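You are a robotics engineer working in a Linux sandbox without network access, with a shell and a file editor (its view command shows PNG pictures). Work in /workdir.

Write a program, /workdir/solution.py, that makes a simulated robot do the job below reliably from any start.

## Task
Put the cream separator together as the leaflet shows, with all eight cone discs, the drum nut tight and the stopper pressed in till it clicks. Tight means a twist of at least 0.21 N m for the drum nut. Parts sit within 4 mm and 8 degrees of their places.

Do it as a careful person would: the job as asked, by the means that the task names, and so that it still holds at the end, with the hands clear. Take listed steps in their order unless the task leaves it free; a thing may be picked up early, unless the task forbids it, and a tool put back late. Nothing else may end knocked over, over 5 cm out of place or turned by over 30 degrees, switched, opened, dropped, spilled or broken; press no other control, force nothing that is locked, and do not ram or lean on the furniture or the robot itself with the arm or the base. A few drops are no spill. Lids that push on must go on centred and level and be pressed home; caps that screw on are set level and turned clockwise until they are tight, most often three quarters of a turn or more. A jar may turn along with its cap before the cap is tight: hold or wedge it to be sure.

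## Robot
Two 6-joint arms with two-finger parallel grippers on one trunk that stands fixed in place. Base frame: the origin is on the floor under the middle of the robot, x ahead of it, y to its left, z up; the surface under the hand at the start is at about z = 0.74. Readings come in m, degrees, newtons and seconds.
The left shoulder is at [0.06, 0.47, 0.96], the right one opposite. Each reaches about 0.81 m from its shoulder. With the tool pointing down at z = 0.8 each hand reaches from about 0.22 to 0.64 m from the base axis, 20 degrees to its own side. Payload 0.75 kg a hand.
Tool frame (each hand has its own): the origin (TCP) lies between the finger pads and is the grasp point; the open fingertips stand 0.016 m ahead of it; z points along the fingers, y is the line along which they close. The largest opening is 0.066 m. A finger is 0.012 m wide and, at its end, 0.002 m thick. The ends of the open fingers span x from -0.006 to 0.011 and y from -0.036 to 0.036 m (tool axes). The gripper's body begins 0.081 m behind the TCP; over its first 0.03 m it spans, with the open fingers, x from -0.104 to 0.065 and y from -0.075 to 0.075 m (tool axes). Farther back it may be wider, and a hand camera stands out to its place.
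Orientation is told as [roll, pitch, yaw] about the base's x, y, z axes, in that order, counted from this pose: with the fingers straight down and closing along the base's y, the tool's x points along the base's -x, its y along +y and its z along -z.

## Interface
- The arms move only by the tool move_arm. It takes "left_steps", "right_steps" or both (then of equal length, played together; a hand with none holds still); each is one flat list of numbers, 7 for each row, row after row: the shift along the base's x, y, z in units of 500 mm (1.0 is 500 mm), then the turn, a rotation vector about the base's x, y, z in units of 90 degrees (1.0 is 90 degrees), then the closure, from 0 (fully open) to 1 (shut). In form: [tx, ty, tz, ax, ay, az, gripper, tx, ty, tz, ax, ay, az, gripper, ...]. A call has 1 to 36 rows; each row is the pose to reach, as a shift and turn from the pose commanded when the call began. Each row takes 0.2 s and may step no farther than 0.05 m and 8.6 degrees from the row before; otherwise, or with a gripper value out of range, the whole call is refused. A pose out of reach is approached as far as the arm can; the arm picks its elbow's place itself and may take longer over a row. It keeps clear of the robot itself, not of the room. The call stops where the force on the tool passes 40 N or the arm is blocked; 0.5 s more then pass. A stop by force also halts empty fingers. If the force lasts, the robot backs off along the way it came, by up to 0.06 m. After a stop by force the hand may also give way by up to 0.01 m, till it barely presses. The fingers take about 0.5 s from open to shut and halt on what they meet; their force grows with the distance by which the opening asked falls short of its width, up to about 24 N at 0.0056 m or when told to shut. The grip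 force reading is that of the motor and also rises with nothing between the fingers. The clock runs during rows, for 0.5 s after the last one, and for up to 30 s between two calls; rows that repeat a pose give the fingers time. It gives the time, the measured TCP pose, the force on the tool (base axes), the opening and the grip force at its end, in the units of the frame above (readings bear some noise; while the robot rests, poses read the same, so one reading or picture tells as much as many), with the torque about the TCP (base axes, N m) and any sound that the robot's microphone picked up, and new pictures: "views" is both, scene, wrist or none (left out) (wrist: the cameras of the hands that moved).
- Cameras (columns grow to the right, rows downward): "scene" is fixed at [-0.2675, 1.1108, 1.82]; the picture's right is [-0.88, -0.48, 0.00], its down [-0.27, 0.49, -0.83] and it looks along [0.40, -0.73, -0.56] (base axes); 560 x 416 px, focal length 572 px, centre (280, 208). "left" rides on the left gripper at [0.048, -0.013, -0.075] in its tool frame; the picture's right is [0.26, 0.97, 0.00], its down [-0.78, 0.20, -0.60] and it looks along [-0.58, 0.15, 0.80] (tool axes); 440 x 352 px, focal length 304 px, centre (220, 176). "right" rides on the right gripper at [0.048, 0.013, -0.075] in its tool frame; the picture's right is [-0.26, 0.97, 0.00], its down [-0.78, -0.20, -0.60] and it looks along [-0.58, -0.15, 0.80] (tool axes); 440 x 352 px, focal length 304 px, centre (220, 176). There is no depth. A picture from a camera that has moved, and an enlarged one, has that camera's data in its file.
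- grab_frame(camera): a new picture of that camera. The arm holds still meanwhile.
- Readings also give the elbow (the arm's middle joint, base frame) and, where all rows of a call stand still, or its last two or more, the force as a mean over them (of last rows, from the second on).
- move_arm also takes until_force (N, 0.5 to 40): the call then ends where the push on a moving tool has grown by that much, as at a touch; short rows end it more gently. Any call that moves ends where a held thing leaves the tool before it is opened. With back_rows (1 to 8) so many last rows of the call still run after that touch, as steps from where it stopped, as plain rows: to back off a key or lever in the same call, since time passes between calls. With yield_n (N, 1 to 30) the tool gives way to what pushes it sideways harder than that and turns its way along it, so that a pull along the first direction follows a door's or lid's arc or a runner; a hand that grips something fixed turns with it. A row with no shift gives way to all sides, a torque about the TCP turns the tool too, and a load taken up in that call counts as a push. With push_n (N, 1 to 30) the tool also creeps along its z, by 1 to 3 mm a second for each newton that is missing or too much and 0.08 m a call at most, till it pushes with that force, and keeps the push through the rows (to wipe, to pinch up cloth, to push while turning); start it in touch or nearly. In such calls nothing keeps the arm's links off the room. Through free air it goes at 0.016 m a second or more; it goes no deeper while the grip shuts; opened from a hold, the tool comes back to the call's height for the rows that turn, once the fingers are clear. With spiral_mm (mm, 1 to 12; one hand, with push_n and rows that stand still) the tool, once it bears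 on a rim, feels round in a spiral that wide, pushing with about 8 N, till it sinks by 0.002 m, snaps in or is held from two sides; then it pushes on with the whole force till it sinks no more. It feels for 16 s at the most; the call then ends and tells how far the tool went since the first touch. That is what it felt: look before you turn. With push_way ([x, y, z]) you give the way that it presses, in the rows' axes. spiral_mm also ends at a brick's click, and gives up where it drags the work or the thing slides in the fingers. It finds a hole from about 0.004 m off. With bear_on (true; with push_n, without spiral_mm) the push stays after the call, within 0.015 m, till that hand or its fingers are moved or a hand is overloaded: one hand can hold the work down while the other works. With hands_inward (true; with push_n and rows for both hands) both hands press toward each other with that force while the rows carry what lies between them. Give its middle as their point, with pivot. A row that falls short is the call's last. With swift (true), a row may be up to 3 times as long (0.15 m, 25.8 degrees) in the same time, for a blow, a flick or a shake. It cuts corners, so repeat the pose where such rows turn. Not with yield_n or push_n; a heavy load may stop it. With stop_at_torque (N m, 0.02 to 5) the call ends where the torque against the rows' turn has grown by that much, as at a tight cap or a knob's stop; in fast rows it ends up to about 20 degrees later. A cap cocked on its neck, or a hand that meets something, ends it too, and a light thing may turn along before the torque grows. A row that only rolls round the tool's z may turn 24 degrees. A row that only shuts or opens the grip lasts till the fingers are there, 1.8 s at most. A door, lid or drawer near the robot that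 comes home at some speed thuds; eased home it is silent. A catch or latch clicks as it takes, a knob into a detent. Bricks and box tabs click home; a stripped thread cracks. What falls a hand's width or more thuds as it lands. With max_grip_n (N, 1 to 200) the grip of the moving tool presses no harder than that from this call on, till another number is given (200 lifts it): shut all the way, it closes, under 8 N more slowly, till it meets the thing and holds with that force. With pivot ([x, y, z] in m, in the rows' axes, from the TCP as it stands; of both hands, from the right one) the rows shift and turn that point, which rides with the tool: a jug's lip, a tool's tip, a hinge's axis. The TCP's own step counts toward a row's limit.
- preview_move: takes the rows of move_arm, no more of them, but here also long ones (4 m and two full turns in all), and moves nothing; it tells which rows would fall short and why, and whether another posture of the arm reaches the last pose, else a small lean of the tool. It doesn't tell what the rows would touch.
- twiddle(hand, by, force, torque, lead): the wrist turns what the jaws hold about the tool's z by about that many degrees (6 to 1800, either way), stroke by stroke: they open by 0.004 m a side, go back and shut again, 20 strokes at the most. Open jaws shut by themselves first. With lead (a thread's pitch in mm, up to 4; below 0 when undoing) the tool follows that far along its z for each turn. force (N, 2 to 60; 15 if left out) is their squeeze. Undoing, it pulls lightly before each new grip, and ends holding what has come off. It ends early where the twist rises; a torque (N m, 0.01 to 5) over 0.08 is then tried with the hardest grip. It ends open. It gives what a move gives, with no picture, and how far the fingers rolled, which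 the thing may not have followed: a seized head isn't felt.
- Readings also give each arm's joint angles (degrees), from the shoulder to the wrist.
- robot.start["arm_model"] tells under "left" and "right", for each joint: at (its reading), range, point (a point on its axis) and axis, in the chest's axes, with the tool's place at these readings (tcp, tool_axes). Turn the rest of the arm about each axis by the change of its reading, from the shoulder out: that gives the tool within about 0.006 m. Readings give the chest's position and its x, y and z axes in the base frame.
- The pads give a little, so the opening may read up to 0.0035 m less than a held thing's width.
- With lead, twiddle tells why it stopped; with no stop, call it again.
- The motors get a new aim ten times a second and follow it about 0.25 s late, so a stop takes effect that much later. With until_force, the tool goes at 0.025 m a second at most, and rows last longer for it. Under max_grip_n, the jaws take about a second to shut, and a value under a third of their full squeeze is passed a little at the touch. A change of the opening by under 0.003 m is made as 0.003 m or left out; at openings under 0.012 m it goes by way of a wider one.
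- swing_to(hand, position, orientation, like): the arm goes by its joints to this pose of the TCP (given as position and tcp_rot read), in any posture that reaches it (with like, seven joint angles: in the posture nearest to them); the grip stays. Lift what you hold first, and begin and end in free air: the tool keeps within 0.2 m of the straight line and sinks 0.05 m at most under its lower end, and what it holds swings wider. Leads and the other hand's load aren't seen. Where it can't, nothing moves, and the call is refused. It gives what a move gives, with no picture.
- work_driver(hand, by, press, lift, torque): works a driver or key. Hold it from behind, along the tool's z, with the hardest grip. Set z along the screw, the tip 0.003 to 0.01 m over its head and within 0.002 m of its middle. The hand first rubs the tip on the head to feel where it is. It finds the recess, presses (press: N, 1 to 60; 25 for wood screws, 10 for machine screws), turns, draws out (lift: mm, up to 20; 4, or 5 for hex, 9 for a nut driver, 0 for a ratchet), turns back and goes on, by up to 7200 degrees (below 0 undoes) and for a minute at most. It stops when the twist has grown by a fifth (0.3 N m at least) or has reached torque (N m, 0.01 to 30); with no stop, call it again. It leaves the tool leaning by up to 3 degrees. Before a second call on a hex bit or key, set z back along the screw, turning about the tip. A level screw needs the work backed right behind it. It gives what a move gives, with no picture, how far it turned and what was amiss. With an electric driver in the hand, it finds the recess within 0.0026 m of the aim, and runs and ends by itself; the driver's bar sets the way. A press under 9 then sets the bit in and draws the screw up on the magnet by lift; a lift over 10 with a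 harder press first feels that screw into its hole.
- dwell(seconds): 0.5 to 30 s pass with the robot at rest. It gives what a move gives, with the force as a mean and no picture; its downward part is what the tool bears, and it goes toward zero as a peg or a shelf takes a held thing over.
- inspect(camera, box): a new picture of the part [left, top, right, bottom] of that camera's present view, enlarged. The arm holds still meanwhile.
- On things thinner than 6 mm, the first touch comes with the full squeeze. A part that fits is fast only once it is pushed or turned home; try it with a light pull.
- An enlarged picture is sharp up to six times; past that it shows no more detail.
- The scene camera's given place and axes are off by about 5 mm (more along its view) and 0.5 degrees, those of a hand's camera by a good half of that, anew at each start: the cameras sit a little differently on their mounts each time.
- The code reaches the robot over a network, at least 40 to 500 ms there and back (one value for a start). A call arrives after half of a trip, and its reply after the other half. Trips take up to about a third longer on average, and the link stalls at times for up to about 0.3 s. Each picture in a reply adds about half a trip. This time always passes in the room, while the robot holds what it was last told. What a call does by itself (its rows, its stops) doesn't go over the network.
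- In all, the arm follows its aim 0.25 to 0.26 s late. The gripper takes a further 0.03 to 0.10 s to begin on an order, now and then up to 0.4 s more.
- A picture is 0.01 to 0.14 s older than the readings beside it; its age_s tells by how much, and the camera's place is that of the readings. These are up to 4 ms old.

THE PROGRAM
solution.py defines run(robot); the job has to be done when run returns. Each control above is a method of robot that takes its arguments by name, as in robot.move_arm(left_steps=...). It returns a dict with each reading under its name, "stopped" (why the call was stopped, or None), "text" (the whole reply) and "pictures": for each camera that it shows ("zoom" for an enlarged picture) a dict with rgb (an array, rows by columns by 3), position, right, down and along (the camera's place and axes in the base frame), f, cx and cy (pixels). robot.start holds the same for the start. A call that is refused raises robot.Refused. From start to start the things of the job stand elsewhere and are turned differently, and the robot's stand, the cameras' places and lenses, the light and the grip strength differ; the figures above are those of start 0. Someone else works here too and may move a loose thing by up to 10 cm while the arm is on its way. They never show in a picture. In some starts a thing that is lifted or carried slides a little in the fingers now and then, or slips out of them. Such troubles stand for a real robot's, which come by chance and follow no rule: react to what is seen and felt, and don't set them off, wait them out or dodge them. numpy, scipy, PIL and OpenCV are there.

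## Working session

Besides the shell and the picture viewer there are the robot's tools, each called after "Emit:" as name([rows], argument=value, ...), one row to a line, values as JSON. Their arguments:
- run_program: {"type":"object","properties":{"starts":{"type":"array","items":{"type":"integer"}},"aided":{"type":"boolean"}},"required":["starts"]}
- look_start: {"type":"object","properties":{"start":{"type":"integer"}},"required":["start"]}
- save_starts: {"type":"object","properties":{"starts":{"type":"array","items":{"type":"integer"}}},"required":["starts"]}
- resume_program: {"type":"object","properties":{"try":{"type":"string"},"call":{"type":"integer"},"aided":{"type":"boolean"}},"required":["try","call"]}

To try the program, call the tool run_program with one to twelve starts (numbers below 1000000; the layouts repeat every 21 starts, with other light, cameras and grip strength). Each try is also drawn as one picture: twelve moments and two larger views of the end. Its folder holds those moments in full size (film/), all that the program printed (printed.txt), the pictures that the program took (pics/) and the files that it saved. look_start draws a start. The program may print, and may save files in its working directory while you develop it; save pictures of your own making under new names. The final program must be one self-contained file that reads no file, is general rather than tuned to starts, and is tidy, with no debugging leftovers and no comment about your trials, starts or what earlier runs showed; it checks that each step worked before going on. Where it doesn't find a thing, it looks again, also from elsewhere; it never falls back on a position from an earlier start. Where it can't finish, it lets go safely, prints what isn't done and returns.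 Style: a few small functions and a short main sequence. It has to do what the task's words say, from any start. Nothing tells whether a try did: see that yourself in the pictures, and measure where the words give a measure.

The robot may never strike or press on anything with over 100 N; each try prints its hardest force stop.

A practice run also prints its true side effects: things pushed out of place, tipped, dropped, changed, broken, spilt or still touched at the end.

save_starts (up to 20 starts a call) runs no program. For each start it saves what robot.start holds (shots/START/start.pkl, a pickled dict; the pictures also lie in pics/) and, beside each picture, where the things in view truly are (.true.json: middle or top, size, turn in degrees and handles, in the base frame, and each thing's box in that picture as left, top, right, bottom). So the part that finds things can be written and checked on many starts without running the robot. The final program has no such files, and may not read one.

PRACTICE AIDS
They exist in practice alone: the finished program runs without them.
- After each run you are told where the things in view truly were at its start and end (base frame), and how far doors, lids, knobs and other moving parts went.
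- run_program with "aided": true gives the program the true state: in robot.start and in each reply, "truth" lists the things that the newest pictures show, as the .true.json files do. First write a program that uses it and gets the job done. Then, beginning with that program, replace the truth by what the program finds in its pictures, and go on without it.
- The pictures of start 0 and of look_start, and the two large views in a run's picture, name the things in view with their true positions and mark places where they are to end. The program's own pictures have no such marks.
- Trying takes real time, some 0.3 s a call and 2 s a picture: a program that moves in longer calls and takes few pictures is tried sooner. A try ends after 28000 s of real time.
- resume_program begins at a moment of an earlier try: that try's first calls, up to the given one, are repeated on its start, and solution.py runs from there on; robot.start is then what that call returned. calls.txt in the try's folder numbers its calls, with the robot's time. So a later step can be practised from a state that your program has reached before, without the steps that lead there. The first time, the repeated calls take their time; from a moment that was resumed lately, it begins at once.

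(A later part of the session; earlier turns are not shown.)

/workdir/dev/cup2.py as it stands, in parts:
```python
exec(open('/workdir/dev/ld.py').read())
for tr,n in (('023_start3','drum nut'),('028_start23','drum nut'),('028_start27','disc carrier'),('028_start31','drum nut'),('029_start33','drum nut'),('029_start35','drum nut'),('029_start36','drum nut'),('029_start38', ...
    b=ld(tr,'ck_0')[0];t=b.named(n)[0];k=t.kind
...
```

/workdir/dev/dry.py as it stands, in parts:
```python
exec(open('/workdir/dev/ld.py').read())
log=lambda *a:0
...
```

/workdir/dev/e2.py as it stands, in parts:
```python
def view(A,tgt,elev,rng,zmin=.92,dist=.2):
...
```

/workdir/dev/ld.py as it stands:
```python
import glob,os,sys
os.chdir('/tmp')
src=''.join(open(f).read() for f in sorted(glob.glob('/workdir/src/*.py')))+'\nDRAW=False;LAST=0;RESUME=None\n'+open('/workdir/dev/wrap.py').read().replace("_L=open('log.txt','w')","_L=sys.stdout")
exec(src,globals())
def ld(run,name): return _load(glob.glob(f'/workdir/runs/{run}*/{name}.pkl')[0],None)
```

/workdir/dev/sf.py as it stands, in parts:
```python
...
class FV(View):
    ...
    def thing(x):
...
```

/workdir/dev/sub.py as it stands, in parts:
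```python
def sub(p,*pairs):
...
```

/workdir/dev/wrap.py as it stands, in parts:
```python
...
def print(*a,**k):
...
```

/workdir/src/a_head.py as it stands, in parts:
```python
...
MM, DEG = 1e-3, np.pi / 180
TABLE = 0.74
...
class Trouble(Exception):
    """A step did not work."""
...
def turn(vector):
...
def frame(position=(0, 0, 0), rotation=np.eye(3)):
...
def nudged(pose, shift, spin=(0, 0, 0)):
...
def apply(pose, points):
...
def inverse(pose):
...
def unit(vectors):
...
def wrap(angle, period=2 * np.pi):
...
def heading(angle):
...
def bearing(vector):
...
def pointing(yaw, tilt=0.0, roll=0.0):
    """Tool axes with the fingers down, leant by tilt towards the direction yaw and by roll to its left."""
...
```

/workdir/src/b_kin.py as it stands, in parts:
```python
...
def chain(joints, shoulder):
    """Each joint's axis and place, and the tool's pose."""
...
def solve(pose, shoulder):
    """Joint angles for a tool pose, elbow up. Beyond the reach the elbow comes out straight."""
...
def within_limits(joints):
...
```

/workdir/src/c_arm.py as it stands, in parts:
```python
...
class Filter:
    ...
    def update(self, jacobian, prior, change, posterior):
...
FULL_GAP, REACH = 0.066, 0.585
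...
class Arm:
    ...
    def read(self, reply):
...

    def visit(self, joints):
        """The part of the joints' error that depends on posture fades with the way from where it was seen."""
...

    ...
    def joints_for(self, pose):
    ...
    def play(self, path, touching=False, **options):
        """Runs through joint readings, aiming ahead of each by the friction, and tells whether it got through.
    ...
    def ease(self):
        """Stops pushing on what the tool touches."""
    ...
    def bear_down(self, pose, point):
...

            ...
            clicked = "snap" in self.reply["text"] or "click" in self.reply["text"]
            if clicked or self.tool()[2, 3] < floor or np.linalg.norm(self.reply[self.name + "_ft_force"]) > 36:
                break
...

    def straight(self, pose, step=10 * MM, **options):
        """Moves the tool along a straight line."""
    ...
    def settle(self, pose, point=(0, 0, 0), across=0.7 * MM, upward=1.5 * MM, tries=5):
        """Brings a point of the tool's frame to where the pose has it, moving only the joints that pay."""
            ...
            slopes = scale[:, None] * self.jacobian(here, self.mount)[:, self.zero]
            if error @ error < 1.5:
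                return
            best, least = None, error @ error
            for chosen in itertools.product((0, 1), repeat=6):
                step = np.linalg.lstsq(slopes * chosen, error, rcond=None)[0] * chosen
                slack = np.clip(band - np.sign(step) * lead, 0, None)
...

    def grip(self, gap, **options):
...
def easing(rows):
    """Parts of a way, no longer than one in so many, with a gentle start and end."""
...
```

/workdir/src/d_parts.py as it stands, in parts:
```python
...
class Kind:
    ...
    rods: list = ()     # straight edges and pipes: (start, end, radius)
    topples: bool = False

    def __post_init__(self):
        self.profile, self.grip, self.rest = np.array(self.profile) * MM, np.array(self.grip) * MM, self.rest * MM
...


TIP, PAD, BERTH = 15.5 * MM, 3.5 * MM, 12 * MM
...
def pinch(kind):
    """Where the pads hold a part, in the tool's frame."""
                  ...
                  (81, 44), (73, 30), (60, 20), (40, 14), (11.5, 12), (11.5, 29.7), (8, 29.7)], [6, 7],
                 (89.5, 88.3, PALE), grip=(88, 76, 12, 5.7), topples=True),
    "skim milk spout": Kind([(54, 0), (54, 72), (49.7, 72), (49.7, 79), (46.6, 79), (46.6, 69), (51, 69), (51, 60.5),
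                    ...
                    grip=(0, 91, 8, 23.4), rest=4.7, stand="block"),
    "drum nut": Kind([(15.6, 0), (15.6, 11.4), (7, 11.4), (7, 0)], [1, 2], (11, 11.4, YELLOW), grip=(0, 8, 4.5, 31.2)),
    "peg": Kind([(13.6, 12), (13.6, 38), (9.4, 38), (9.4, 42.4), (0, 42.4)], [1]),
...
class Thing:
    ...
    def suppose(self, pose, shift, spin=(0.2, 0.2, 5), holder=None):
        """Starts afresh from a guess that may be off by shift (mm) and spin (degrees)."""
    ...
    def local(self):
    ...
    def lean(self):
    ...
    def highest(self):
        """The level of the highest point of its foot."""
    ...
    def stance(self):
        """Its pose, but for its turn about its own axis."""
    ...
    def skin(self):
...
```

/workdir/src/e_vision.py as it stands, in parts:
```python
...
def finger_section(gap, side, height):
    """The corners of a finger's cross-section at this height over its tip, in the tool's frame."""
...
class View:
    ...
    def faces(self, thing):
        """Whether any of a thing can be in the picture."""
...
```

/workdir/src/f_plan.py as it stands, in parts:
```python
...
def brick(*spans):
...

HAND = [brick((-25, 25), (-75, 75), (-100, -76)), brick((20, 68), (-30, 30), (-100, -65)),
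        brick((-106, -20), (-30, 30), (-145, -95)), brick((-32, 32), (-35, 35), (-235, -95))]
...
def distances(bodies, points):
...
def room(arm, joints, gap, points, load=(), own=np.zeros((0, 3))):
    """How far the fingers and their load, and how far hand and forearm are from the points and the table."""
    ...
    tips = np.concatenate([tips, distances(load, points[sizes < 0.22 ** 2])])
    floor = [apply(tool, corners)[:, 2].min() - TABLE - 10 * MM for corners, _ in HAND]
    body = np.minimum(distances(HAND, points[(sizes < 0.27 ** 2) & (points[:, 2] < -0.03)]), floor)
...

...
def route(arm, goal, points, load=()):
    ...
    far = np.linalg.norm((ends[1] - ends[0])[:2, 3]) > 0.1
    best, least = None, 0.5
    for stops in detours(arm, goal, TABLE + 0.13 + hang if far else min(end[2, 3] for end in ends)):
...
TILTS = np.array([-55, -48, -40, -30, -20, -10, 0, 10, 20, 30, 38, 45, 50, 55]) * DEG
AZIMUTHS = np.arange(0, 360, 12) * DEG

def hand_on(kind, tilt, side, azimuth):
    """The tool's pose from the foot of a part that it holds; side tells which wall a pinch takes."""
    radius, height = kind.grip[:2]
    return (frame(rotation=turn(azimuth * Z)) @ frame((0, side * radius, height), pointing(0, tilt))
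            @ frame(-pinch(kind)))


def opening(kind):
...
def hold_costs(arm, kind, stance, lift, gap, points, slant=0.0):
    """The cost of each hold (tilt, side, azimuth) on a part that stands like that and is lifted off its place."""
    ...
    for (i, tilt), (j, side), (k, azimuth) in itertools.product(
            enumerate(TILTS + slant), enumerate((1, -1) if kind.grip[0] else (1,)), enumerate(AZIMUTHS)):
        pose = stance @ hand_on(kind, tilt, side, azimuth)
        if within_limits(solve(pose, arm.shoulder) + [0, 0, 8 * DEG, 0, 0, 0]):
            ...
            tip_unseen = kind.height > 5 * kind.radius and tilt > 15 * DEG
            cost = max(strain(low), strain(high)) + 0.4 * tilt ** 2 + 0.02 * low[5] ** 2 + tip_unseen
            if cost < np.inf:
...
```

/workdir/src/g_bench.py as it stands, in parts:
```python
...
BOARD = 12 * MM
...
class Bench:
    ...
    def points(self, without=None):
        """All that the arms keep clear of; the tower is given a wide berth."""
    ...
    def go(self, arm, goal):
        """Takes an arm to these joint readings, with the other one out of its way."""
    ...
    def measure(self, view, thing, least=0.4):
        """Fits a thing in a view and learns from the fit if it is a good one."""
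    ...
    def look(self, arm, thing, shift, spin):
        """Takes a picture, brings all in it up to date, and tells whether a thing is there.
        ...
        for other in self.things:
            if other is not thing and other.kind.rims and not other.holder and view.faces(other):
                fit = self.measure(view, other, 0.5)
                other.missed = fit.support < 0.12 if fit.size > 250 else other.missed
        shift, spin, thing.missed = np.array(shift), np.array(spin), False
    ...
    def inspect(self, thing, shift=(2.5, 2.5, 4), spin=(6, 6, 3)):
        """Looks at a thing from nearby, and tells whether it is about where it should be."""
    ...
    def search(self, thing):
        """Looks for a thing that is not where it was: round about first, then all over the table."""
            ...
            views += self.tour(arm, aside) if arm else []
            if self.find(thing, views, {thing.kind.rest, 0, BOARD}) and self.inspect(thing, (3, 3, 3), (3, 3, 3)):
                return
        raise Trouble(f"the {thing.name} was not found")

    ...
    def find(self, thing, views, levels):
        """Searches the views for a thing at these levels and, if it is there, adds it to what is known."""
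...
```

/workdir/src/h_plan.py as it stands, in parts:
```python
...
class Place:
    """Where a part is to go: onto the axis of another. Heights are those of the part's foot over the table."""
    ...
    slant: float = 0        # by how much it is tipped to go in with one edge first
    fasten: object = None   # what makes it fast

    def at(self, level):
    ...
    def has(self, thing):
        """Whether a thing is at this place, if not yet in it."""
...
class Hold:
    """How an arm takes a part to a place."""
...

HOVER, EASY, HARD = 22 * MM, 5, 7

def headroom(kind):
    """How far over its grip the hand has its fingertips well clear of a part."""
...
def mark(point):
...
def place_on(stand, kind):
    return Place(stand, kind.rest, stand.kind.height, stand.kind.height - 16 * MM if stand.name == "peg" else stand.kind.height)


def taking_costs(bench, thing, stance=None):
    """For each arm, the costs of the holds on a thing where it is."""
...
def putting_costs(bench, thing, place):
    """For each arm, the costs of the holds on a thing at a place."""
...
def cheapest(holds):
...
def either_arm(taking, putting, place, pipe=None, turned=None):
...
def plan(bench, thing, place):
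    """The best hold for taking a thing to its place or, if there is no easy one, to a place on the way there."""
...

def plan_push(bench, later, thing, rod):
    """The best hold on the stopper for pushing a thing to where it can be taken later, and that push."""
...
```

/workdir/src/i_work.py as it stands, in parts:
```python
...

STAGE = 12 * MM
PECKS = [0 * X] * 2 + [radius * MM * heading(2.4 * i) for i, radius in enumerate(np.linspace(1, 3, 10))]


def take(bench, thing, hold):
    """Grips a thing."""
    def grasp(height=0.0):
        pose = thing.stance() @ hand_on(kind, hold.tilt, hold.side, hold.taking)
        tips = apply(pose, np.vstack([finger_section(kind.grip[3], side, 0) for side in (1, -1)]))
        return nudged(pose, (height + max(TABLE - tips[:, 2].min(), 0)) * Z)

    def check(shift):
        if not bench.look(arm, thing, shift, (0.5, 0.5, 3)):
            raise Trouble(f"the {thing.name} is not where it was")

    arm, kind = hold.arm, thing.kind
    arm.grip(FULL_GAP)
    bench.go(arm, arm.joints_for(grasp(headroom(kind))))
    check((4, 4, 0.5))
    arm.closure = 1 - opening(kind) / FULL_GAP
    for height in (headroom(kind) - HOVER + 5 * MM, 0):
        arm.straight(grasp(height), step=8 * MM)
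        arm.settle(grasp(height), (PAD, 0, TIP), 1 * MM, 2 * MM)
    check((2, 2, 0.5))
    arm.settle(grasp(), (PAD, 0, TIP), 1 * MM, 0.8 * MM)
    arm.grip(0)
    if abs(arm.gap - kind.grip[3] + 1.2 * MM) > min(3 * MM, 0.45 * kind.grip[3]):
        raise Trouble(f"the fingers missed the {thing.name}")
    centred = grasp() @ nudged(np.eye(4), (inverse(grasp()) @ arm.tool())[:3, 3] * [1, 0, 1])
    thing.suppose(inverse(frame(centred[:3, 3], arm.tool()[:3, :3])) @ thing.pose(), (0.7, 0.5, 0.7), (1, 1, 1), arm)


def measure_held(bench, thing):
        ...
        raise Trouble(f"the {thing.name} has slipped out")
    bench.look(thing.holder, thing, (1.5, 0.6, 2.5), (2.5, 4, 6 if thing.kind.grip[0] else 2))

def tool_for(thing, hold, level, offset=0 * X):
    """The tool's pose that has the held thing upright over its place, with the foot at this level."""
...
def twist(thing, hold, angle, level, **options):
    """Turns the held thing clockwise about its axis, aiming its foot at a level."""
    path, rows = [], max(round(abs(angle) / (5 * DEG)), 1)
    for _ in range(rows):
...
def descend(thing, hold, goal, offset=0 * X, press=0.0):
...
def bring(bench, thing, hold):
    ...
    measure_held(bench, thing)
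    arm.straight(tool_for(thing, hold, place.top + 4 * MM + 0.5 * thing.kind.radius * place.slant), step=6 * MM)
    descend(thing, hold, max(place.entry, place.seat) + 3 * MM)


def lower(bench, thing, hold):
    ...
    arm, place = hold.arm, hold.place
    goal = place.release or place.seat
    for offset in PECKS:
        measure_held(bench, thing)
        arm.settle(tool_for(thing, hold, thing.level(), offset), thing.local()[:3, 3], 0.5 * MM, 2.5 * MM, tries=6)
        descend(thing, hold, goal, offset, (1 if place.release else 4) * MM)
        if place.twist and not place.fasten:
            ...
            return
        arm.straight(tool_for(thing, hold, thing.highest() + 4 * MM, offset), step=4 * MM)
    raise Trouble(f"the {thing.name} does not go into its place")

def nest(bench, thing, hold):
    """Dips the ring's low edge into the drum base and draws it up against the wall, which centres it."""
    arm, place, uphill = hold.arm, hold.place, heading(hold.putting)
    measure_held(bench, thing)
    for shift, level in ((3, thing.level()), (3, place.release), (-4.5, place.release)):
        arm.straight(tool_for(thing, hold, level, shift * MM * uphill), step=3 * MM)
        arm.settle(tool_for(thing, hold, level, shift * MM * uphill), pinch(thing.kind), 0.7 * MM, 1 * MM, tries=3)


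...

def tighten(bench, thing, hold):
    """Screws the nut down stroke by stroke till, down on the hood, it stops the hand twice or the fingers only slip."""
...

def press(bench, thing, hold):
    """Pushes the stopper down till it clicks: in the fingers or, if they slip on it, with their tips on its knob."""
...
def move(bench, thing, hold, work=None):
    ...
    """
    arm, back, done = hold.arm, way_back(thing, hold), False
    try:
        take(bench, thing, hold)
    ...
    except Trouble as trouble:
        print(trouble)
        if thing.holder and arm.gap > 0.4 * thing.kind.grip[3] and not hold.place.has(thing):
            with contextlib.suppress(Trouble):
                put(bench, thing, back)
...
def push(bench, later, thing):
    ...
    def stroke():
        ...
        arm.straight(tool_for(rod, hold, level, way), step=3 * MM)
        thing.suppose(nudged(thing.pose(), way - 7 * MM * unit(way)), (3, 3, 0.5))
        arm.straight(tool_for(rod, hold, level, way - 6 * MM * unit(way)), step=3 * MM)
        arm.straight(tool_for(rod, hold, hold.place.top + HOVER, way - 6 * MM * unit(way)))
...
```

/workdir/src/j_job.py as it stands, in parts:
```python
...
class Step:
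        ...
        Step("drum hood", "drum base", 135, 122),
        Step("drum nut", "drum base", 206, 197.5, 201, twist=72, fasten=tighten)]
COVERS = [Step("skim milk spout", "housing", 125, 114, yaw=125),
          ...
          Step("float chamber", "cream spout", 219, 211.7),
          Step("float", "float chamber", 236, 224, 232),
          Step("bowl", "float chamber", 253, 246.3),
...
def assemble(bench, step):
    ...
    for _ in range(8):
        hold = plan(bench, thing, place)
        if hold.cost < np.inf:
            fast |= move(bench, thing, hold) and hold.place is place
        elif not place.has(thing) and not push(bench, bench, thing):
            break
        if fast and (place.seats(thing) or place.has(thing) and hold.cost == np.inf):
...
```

```bash
cd /workdir; cat > dev/feas.py <<'EOF'
exec(open('/workdir/dev/ld.py').read())
MAPS={0:'037_start0',1:'037_start1',2:'037_start2',3:'023_start3',4:'037_start4',5:'037_start5',6:'037_start6',7:'037_start7',8:'037_start8',10:'028_start31',11:'028_start32',**{i-21:f'029_start{i}' for i in range(33,41)}}
HAND[:]=[brick((-25, 25), (-75, 75), (-100, -79)), brick((20, 65), (-30, 30), (-100, -74)),brick((-106, -20), (-30, 30), (-145, -95)), brick((-32, 32), (-35, 35), (-235, -95))]
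def best(b,t,rolls,tilts,azs,up=0):
    k=t.kind;pts=b.points(without=t);st=t.stance();own=t.skin();out=[]
    pts=pts[np.linalg.norm(pts-st[:3,3],axis=1)<.55]
    for arm in b.arms:
        bb=(-1,0,0,0)
        if np.linalg.norm((t.place()-arm.shoulder)[:2])>.83+k.grip[0]: out.append(bb);continue
        for roll,tilt,side,az in itertools.product(rolls,tilts,(1,-1) if k.grip[0] else (1,),azs):
            pose=st@frame(rotation=turn(az*Z))@frame((0,side*k.grip[0],k.grip[1]+up),turn(roll*X)@pointing(0,tilt))@frame(-pinch(k))
            j=solve(pose,arm.shoulder)
            if not within_limits(j) or not within_limits(j-[0,0,4*DEG,0,0,0]): continue
            tips,body=room(arm,arm.joints_for(pose),opening(k),pts,own=own)
            _,pl,tool=chain(j,arm.shoulder)
            floor=min(apply(tool,c)[:,2].min()-TABLE for c,_ in HAND)
            bodyd=min(distances(HAND,apply(inverse(tool),pts)).min(),floor,body[-1])
            c=min(bodyd,3*(tips[:2].min()+2*MM),2*tips[2:].min())
            if c>bb[0]: bb=(c,roll,tilt,az)
        out.append(bb)
    c,r,ti,az=max(out);return c/MM,r/DEG,ti/DEG,az/DEG,'rl'[out.index(max(out))]
for L in map(int,sys.argv[1:]):
    b=ld(MAPS[L],'ck_0')[0];print('==',L,b.stack[0].place()[:2].round(3).tolist(),flush=True)
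    for t in b.things:
        if not t.kind.paint or t.name in('housing',): continue
        c=best(b,t,[0],TILTS[::2],AZIMUTHS[::2])
        if c[0]>16: continue
        T=np.arange(-70,71,5)*DEG;A=np.arange(0,360,6)*DEG
        c0=best(b,t,[0],TILTS,AZIMUTHS)
        if c0[0]>16: continue
        c1=best(b,t,[0],T,A);c2=best(b,t,np.array([-15,15])*DEG,T[::2],A[::2])
        f=lambda c:'%5.0f (r%.0f t%.0f a%.0f %s)'%c
        print('  ',t.name,t.place()[:2].round(3).tolist(),'grid',f(c0),'fine',f(c1),'roll',f(c2),flush=True)
EOF
(python3 dev/feas.py 2 3 6 10 15 0 1 4 5 7 > /tmp/f1.txt 2>&1 &); timeout 570 python3 dev/feas.py 8 11 12 13 14 16 17 18 19 > /tmp/f2.txt 2>&1; cat /tmp/f1.txt /tmp/f2.txt
```

```text
== 2 [0.476, -0.053]
   drum nut [0.637, -0.154] grid    -5 (r0 t38 a348 r) fine    -1 (r0 t40 a342 r) roll    -2 (r-15 t20 a48 r)
== 3 [0.522, -0.147]
   sealing ring [0.333, -0.232] grid    14 (r0 t10 a168 r) fine    15 (r0 t5 a162 r) roll    18 (r15 t20 a168 r)
   drum nut [0.64, -0.045] grid   -28 (r0 t45 a24 r) fine   -28 (r0 t50 a18 r) roll   -30 (r-15 t50 a60 r)
== 6 [0.471, -0.145]
   sealing ring [0.331, -0.217] grid    15 (r0 t0 a144 r) fine    15 (r0 t0 a144 r) roll    16 (r15 t0 a12 r)
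   disc carrier [0.585, -0.08] grid    -9 (r0 t-20 a204 r) fine    -7 (r0 t25 a72 r) roll    -3 (r15 t30 a60 r)
== 10 [0.471, -0.045]
   sealing ring [0.341, -0.116] grid    15 (r0 t20 a348 l) fine    17 (r0 t-15 a168 l) roll    14 (r15 t0 a228 l)
   drum nut [0.581, -0.016] grid   -15 (r0 t-40 a132 l) fine   -13 (r0 t40 a312 l) roll    -8 (r-15 t-40 a108 l)
== 15 [0.524, -0.303]
   float [0.728, -0.237] grid    13 (r0 t38 a12 r) fine    10 (r0 t40 a6 r) roll     4 (r15 t40 a348 r)
   drum nut [0.682, -0.311] grid    -4 (r0 t20 a24 r) fine    -1 (r0 t20 a30 r) roll    -2 (r-15 t0 a120 r)
== 0 [0.474, -0.251]
== 1 [0.525, -0.304]
== 8 [0.473, -0.15]
   sealing ring [0.271, -0.214] grid    15 (r0 t0 a192 r) fine    15 (r0 t0 a192 r) roll    14 (r-15 t10 a0 r)
== 11 [0.473, -0.353]
== 12 [0.524, -0.208]
   float [0.72, -0.284] grid    16 (r0 t38 a348 r) fine    13 (r0 t35 a348 r) roll    16 (r15 t30 a324 r)
   drum nut [0.692, -0.151] grid    -0 (r0 t38 a24 r) fine    -4 (r0 t40 a42 r) roll    -6 (r15 t40 a24 r)
== 13 [0.471, -0.354]
== 14 [0.477, -0.248]
   sealing ring [0.31, -0.318] grid    16 (r0 t0 a204 r) fine    16 (r0 t0 a204 r) roll    19 (r-15 t20 a12 r)
   float [0.597, -0.169] grid     6 (r0 t10 a36 r) fine     6 (r0 t10 a36 r) roll    13 (r-15 t20 a0 r)
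   drum nut [0.731, -0.237] grid    10 (r0 t45 a36 r) fine    17 (r0 t40 a12 r) roll    17 (r15 t40 a0 r)
== 16 [0.53, -0.198]
   disc carrier [0.705, -0.2] grid     7 (r0 t38 a36 r) fine    10 (r0 t35 a36 r) roll     9 (r-15 t40 a72 r)
== 17 [0.526, -0.203]
   necked disc [0.69, -0.145] grid    -2 (r0 t45 a48 r) fine    -2 (r0 t45 a48 r) roll    -3 (r-15 t40 a60 r)
   float [0.631, 0.178] grid    11 (r0 t-20 a192 l) fine    18 (r0 t-15 a180 l) roll    22 (r15 t-10 a180 l)
== 18 [0.474, -0.047]
   necked disc [0.668, -0.084] grid    11 (r0 t45 a36 r) fine    15 (r0 t45 a42 r) roll    19 (r15 t40 a12 r)
== 19 [0.475, -0.253]
   float [0.56, -0.146] grid     7 (r0 t30 a312 r) fine    12 (r0 t5 a96 r) roll    18 (r-15 t0 a48 r)
```

```bash
cd /workdir; rm -rf /tmp/src_bak3; cp -r src /tmp/src_bak3; cat > /tmp/e.py <<'EOF'
exec(open('dev/sub.py').read())
sub('d_parts.py','''    topples: bool = False
''','''    topples: bool = False
    flare: float = 0    # by how much its wall leans out where the pads go
''',
'grip=(88, 76, 12, 5.7), topples=True)','grip=(88, 76, 12, 5.7), topples=True, flare=8 * DEG)',
'grip=(0, 8, 4.5, 31.2)','grip=(0, 8.7, 4, 31.2)')
sub('f_plan.py','''brick((-25, 25), (-75, 75), (-100, -76)), brick((20, 68), (-30, 30), (-100, -65)),''','''brick((-25, 25), (-75, 75), (-100, -78)), brick((20, 65), (-30, 30), (-100, -72)),''',
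'TABLE - 10 * MM for corners, _ in HAND','TABLE - 4 * MM for corners, _ in HAND',
'best, least = None, 0.5','best, least = None, 0.85',
'''def hand_on(kind, tilt, side, azimuth):
    """The tool's pose from the foot of a part that it holds; side tells which wall a pinch takes."""
    radius, height = kind.grip[:2]
    return (frame(rotation=turn(azimuth * Z)) @ frame((0, side * radius, height), pointing(0, tilt))
            @ frame(-pinch(kind)))
''','''def hand_on(kind, tilt, side, azimuth, slant=0.0):
    """The tool's pose from the foot of a part that it holds; side tells which wall a pinch takes."""
    pads = frame((0, side * kind.grip[0], kind.grip[1]), turn(-side * kind.flare * X) @ pointing(0, tilt))
    return frame(rotation=turn(azimuth * Z) @ turn(-slant * Y)) @ pads @ frame(-pinch(kind))
''',
'enumerate(TILTS + slant)','enumerate(TILTS)',
'pose = stance @ hand_on(kind, tilt, side, azimuth)','pose = stance @ hand_on(kind, tilt, side, azimuth, slant)',
'0.4 * tilt ** 2 + 0.02','0.4 * (tilt + slant) ** 2 + 0.02')
sub('c_arm.py','''            if error @ error < 1.5:
                return
''','''            if error @ error < 1.5:
                return
            if abs(self.force()[2]) > 15:
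                return self.ease()
''',
'''    def visit(self, joints):''','''    def force(self):
        return np.array(self.reply[self.name + "_ft_force"])

    def visit(self, joints):''',
'np.linalg.norm(self.reply[self.name + "_ft_force"]) > 36','np.linalg.norm(self.force()) > 36')
sub('g_bench.py','''            if self.find(thing, views, {thing.kind.rest, 0, BOARD}) and self.inspect(thing, (3, 3, 3), (3, 3, 3)):
                return
''','''            if self.find(thing, views, {thing.kind.rest, 0, BOARD}) and self.inspect(thing, (3, 3, 3), (2, 2, 3)):
                if thing.lean() < 9 * DEG:
                    return
''',
'if other is not thing and other.kind.rims and not other.holder and view.faces(other):\n                fit = self.measure(view, other, 0.5)\n                other.missed = fit.support < 0.12 if fit.size > 250 else other.missed',
'if other is not thing and other.kind.rims and not other.holder and view.faces(other):\n                fit = self.measure(view, other, 0.5)\n                other.missed = fit.support < 0.12 if fit.size > 250 and other.kind.paint else other.missed')
s=open('src/h_plan.py').read()
s=s[:s.index('def plan_push')]+'''def longest_stroke(bench, thing, place):
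    """The hold with which an arm can turn a thing in its place furthest clockwise, and that angle."""
    strokes = []
    for arm, costs in putting_costs(bench, thing, dataclasses.replace(place, twist=0)).items():
        for (i, tilt), (k, azimuth) in itertools.product(enumerate(TILTS), enumerate(AZIMUTHS)):
            worst = np.maximum.accumulate(costs[i, 0, (k - np.arange(18)) % len(AZIMUTHS)])[3:]
            total = worst + 3 * abs(tilt) + 6 / AZIMUTHS[3:18]
            strokes.append((Hold(total.min(), tilt, 1, azimuth, azimuth, arm, place), AZIMUTHS[3 + total.argmin()]))
    return min(strokes, key=lambda stroke: stroke[0].cost)


def free_pushes(points, thing, radius):
    """Where a rod begins, the direction and the length of each push for which the table has room."""
    def room_along(start, way):
        return min(np.linalg.norm(points - (start + part * way)[:2], axis=1).min() for part in (0.25, 0.5, 0.75, 1))

    for direction, length in itertools.product(map(heading, AZIMUTHS[::2]), np.array([25, 50, 80, 120]) * MM):
        centre, way = thing.place(), length * direction
        start = centre - (radius + GAP) * direction
        if ((centre + way)[0] < max(centre[0], 0.68) and room_along(centre, way) > thing.kind.radius + 3 * MM
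                and min(room_along(start, way), room_along(start, 0 * way)) > 10 * MM):
            yield start, direction, length


def plan_push(bench, later, thing, rod):
    """The best hold on the stopper for pushing a thing, and the way of that push.

    It goes towards a place where the thing can be taken later or, failing that, to where there is more room round it.
    """
    def onward(goal):
        cost = min(costs.min() for costs in taking_costs(later, thing, frame(goal)).values())
        return cost if cost < HARD else 30 - 100 * min(np.linalg.norm(points - goal[:2], axis=1).min(), 0.08)

    radius, level = next(low for low, high in zip(thing.kind.profile, thing.kind.profile[1:])
                         if low[0] == high[0] and high[1] - low[1] > 10 * MM)
    points, taking, best = bench.points(without=thing)[:, :2], taking_costs(bench, rod), (cheapest([]), None)
    rated = [(onward(thing.place() + length * direction) + 30 * length, start, direction, length)
             for start, direction, length in free_pushes(points, thing, radius)]
    for (cost, start, direction, length), slant in itertools.product(sorted(rated, key=lambda push: push[0]), (0, 20 * DEG)):
        if cost + 3 * slant < best[0].cost - 1:
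            back, way = slant * (thing.kind.height - level) * direction, (min(length, 60 * MM) + GAP - 6 * MM) * direction
            places = [Place(mark(point), level + 4 * MM, thing.kind.height, slant=slant) for point in (start - back, start + way)]
            first, last = (putting_costs(bench, rod, place) for place in places)
            swing = np.abs(np.cos(AZIMUTHS - bearing(direction)))
            hold = either_arm(taking, {arm: np.maximum(first[arm], last[arm]) + swing for arm in first}, places[0])
            hold.cost += cost + 3 * slant
            best = min(best, (hold, way + back), key=lambda option: option[0].cost)
    return best
'''
s=s.replace('HOVER, EASY, HARD = 22 * MM, 5, 7','HOVER, GAP, EASY, HARD = 22 * MM, 14 * MM, 5, 7')
s=s.replace('''    return Place(stand, kind.rest, stand.kind.height, stand.kind.height - 16 * MM if stand.name == "peg" else stand.kind.height)
''','''    top = stand.kind.height
    return Place(stand, kind.rest, top, top - 16 * MM * (stand.name == "peg"), (top - 12 * MM) * (stand.name == "block"))
''')
s=s.replace("    fasten: object = None   # what makes it fast\n","    fasten: object = None   # what makes it fast\n")
open('src/h_plan.py','w').write(s)

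sub('i_work.py',
'''def take(bench, thing, hold):
    """Grips a thing."""
    def grasp(height=0.0):
        pose = thing.stance() @ hand_on(kind, hold.tilt, hold.side, hold.taking)
        tips = apply(pose, np.vstack([finger_section(kind.grip[3], side, 0) for side in (1, -1)]))
        return nudged(pose, (height + max(TABLE - tips[:, 2].min(), 0)) * Z)

    def check(shift):
        if not bench.look(arm, thing, shift, (0.5, 0.5, 3)):
            raise Trouble(f"the {thing.name} is not where it was")

    arm, kind = hold.arm, thing.kind
    arm.grip(FULL_GAP)
    bench.go(arm, arm.joints_for(grasp(headroom(kind))))
    check((4, 4, 0.5))
    arm.closure = 1 - opening(kind) / FULL_GAP
    for height in (headroom(kind) - HOVER + 5 * MM, 0):
        arm.straight(grasp(height), step=8 * MM)
        arm.settle(grasp(height), (PAD, 0, TIP), 1 * MM, 2 * MM)
    check((2, 2, 0.5))
    arm.settle(grasp(), (PAD, 0, TIP), 1 * MM, 0.8 * MM)
    arm.grip(0)
    if abs(arm.gap - kind.grip[3] + 1.2 * MM) > min(3 * MM, 0.45 * kind.grip[3]):
        raise Trouble(f"the fingers missed the {thing.name}")
    centred = grasp() @ nudged(np.eye(4), (inverse(grasp()) @ arm.tool())[:3, 3] * [1, 0, 1])
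    thing.suppose(inverse(frame(centred[:3, 3], arm.tool()[:3, :3])) @ thing.pose(), (0.7, 0.5, 0.7), (1, 1, 1), arm)
''','''def grasp(thing, hold, height=0.0, turned=0.0):
    """The tool's pose for taking a thing, or so high over it and turned clockwise round it."""
    pose = thing.stance() @ hand_on(thing.kind, hold.tilt, hold.side, hold.taking - turned)
    tips = apply(pose, np.vstack([finger_section(thing.kind.grip[3], side, 0) for side in (1, -1)]))
    return nudged(pose, (height + max(TABLE - tips[:, 2].min(), 0)) * Z)


def confirm(bench, thing, arm, shift):
    if not bench.look(arm, thing, shift, (0.5, 0.5, 3)):
        raise Trouble(f"the {thing.name} is not where it was")


def close_on(bench, thing, hold):
    """Brings the open fingers, which are about a thing, to their exact place and shuts them."""
    arm, width = hold.arm, thing.kind.grip[3]
    confirm(bench, thing, arm, (2, 2, 0.5))
    pose = grasp(thing, hold)
    arm.settle(pose, (PAD, 0, TIP), 1 * MM, 0.8 * MM)
    arm.grip(0)
    if abs(arm.gap - width + 1.2 * MM) > min(3 * MM, 0.45 * width):
        raise Trouble(f"the fingers missed the {thing.name}")
    centred = apply(pose, (inverse(pose) @ arm.tool())[:3, 3] * [1, 0, 1])
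    thing.suppose(inverse(frame(centred, arm.tool()[:3, :3])) @ thing.pose(), (0.7, 0.5, 0.7), (1, 1, 1), arm)


def take(bench, thing, hold):
    """Grips a thing."""
    arm, kind = hold.arm, thing.kind
    arm.grip(FULL_GAP)
    bench.go(arm, arm.joints_for(grasp(thing, hold, headroom(kind))))
    confirm(bench, thing, arm, (4, 4, 0.5))
    arm.closure = 1 - opening(kind) / FULL_GAP
    for height in (headroom(kind) - HOVER + 5 * MM, 0):
        arm.straight(grasp(thing, hold, height), step=8 * MM)
        arm.settle(grasp(thing, hold, height), (PAD, 0, TIP), 1 * MM, 2 * MM)
    close_on(bench, thing, hold)
''',
'(1.5, 0.6, 2.5), (2.5, 4, 6 if','(1.5, 0.6, 2.5), (3, 4, 6 if',
'max(round(abs(angle) / (5 * DEG)), 1)','max(round(abs(angle) / (6 * DEG)), 1)',
'''    arm.straight(tool_for(thing, hold, place.top + 4 * MM + 0.5 * thing.kind.radius * place.slant), step=6 * MM)
    descend(thing, hold, max(place.entry, place.seat) + 3 * MM)
''','''    arm.straight(tool_for(thing, hold, place.top + 7 * MM + 0.5 * thing.kind.radius * place.slant), step=6 * MM)
    descend(thing, hold, max(place.entry, place.seat) + 6 * MM)
''',
'''    goal = place.release or place.seat
    for offset in PECKS:
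        measure_held(bench, thing)
        arm.settle(tool_for(thing, hold, thing.level(), offset), thing.local()[:3, 3], 0.5 * MM, 2.5 * MM, tries=6)
''','''    goal, level = place.release or place.seat, min(thing.level(), max(place.entry, place.seat) + 4 * MM)
    level = max(level, max(place.entry, place.seat) + 3 * MM) if thing.level() > place.entry - 2 * MM else level
    for offset in PECKS:
        measure_held(bench, thing)
        arm.settle(tool_for(thing, hold, level, offset), thing.local()[:3, 3], 0.5 * MM, 2 * MM, tries=6)
''',
'''        arm.straight(tool_for(thing, hold, thing.highest() + 4 * MM, offset), step=4 * MM)
''','''        level = thing.highest() + 4 * MM
        arm.straight(tool_for(thing, hold, level + 3 * MM, offset), step=4 * MM)
''',
'''    """Dips the ring's low edge into the drum base and draws it up against the wall, which centres it."""
    arm, place, uphill = hold.arm, hold.place, heading(hold.putting)
    measure_held(bench, thing)
    for shift, level in ((3, thing.level()), (3, place.release), (-4.5, place.release)):
        arm.straight(tool_for(thing, hold, level, shift * MM * uphill), step=3 * MM)
        arm.settle(tool_for(thing, hold, level, shift * MM * uphill), pinch(thing.kind), 0.7 * MM, 1 * MM, tries=3)
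''','''    """Dips the ring's low edge into the drum base and brings it close to the wall, so that the rest can follow."""
    arm, place, uphill = hold.arm, hold.place, heading(hold.putting)
    for shift, level in ((3, place.entry + 3 * MM), (2, place.release), (-1, place.release)):
        measure_held(bench, thing)
        pose = tool_for(thing, hold, level, shift * MM * uphill)
        if shift > 0:
            arm.straight(pose, step=3 * MM)
        arm.settle(pose, thing.local()[:3, 3], 0.5 * MM, 1 * MM)


def tuck(bench, thing, place):
    """Wipes the ring's high side off the wall of the drum base, inwards with the shut fingertips."""
    arm, kind, high = bench.right, thing.kind, bearing(-thing.pose()[:3, 2])
    stance = frame(place.at(place.release - 3 * MM))
    costs = hold_costs(arm, kind, stance, HOVER, 0, bench.points(without=thing))
    costs += 20 * wrap(AZIMUTHS + np.array([[90], [-90]]) * DEG - high) ** 2
    i, j, k = np.unravel_index(costs.argmin(), costs.shape)
    hand, outward = hand_on(kind, TILTS[i], (1, -1)[j], AZIMUTHS[k]), heading(AZIMUTHS[k] + (90, -90)[j] * DEG)
    bench.go(arm, arm.joints_for(nudged(stance @ hand, 25 * MM * Z)))
    bench.look(arm, thing, (1, 1, 1), (2, 2, 1))
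    arm.grip(0)
    for shift, height in ((6.5, 7), (6.5, 0), (-1, 0), (-1, 25)):
        pose = frame(place.at(place.release + (height - 3) * MM) + shift * MM * outward) @ hand
        arm.straight(pose, step=3 * MM, touching=not height)
        if height == 7:
            arm.settle(pose, (PAD, 0, TIP))
    arm.grip(FULL_GAP)
    expect(thing, place)
    if not bench.inspect(thing):
        bench.search(thing)
''')
s=open('src/i_work.py').read()
a,b=s.index('def tighten'),s.index('def press')
s=s[:a]+'''def regrip(bench, thing, hold):
    """Opens the fingers on the nut, turns them back to where a stroke begins and grips it anew."""
    arm, level = hold.arm, thing.level()
    turned = (hold.taking - bearing(arm.tool()[:3, 1]) + 100 * DEG) % (2 * np.pi) - 10 * DEG
    hold.putting = hold.taking - turned
    arm.straight(tool_for(thing, hold, level + 0.5 * MM), touching=True)
    thing.suppose(frame(thing.place()), (0.5, 0.5, 0.5))
    arm.grip(opening(thing.kind))
    parts = easing(abs(turned) / (7 * DEG))
    arm.play([arm.joints_for(grasp(thing, hold, 2 * MM, (1 - part) * turned)) for part in parts])
    arm.settle(grasp(thing, hold, 0.5 * MM), (PAD, 0, TIP), 1.5 * MM, 1.5 * MM, tries=2)
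    close_on(bench, thing, hold)
    hold.putting = hold.taking


def tighten(bench, thing, hold):
    """Starts the nut on its thread and screws it down, till it stops the hand twice or the fingers long only slip on it."""
    place, stops, slipped = hold.place, 0, 0
    twist(thing, hold, place.twist, thing.level() - 3 * MM, stop_at_torque=TIGHT)
    let_go(hold.arm, thing, thing.level() + thing.kind.height)
    thing.suppose(frame(thing.place()), (1, 1, 1))
    best, stroke = longest_stroke(bench, thing, place)
    vars(hold).update(vars(best))
    take(bench, thing, hold)
    for _ in range(int(4500 * DEG / stroke)):
        level = thing.level()
        twist(thing, hold, stroke, max(level - 2 * MM, place.seat - 1 * MM), stop_at_torque=TIGHT)
        stops += bool(hold.arm.reply["stopped"]) and level < place.seat + 2.5 * MM
        slipped += stroke * (level < place.seat + 1 * MM)
        if stops == 2 or slipped > 1100 * DEG:
            return
        regrip(bench, thing, hold)
    raise Trouble("the drum nut does not get tight")


'''+s[b:]
s=s.replace('STAGE = 12 * MM\n','STAGE, TIGHT = 12 * MM, 0.27\n')
s=s.replace('''    arm, back, done = hold.arm, way_back(thing, hold), False
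''','''    back, done = way_back(thing, hold), False
''').replace('''        print(trouble)
        if thing.holder and arm.gap''','''        print(trouble)
        arm = hold.arm
        if thing.holder and arm.gap''')
s=s.replace('''        thing.suppose(nudged(thing.pose(), way - 7 * MM * unit(way)), (3, 3, 0.5))
''','''        thing.suppose(nudged(thing.pose(), way - (GAP - 6 * MM) * unit(way)), (3, 3, 0.5))
''')
open('src/i_work.py','w').write(s)
sub('j_job.py','206, 197.5, 201, twist=72','206, 197.5, 203, twist=72',
'''        hold = plan(bench, thing, place)
        if hold.cost < np.inf:
''','''        hold = plan(bench, thing, place)
        if place.slant and place.has(thing) and thing.level() < place.release - 5 * MM:
            tuck(bench, thing, place)
        elif hold.cost < np.inf:
''','Step("float", "float chamber", 236, 224, 232)','Step("float", "float chamber", 236, 224, 236)')
EOF
python3 /tmp/e.py; grep -n "7\*MM" dev/dry.py
```

```text
32:    print('   push',t.name,t.place()[:2].round(2).tolist(),(way[:2]/MM).round(),f'cost {h.cost:.1f} tilt {h.tilt/DEG:.0f} az {h.taking/DEG:.0f} {h.putting/DEG:.0f} {time.time()-t0:.0f}s');t.suppose(nudged(t.pose(),way-7*MM*unit(way)),(0,0,0));return True
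```

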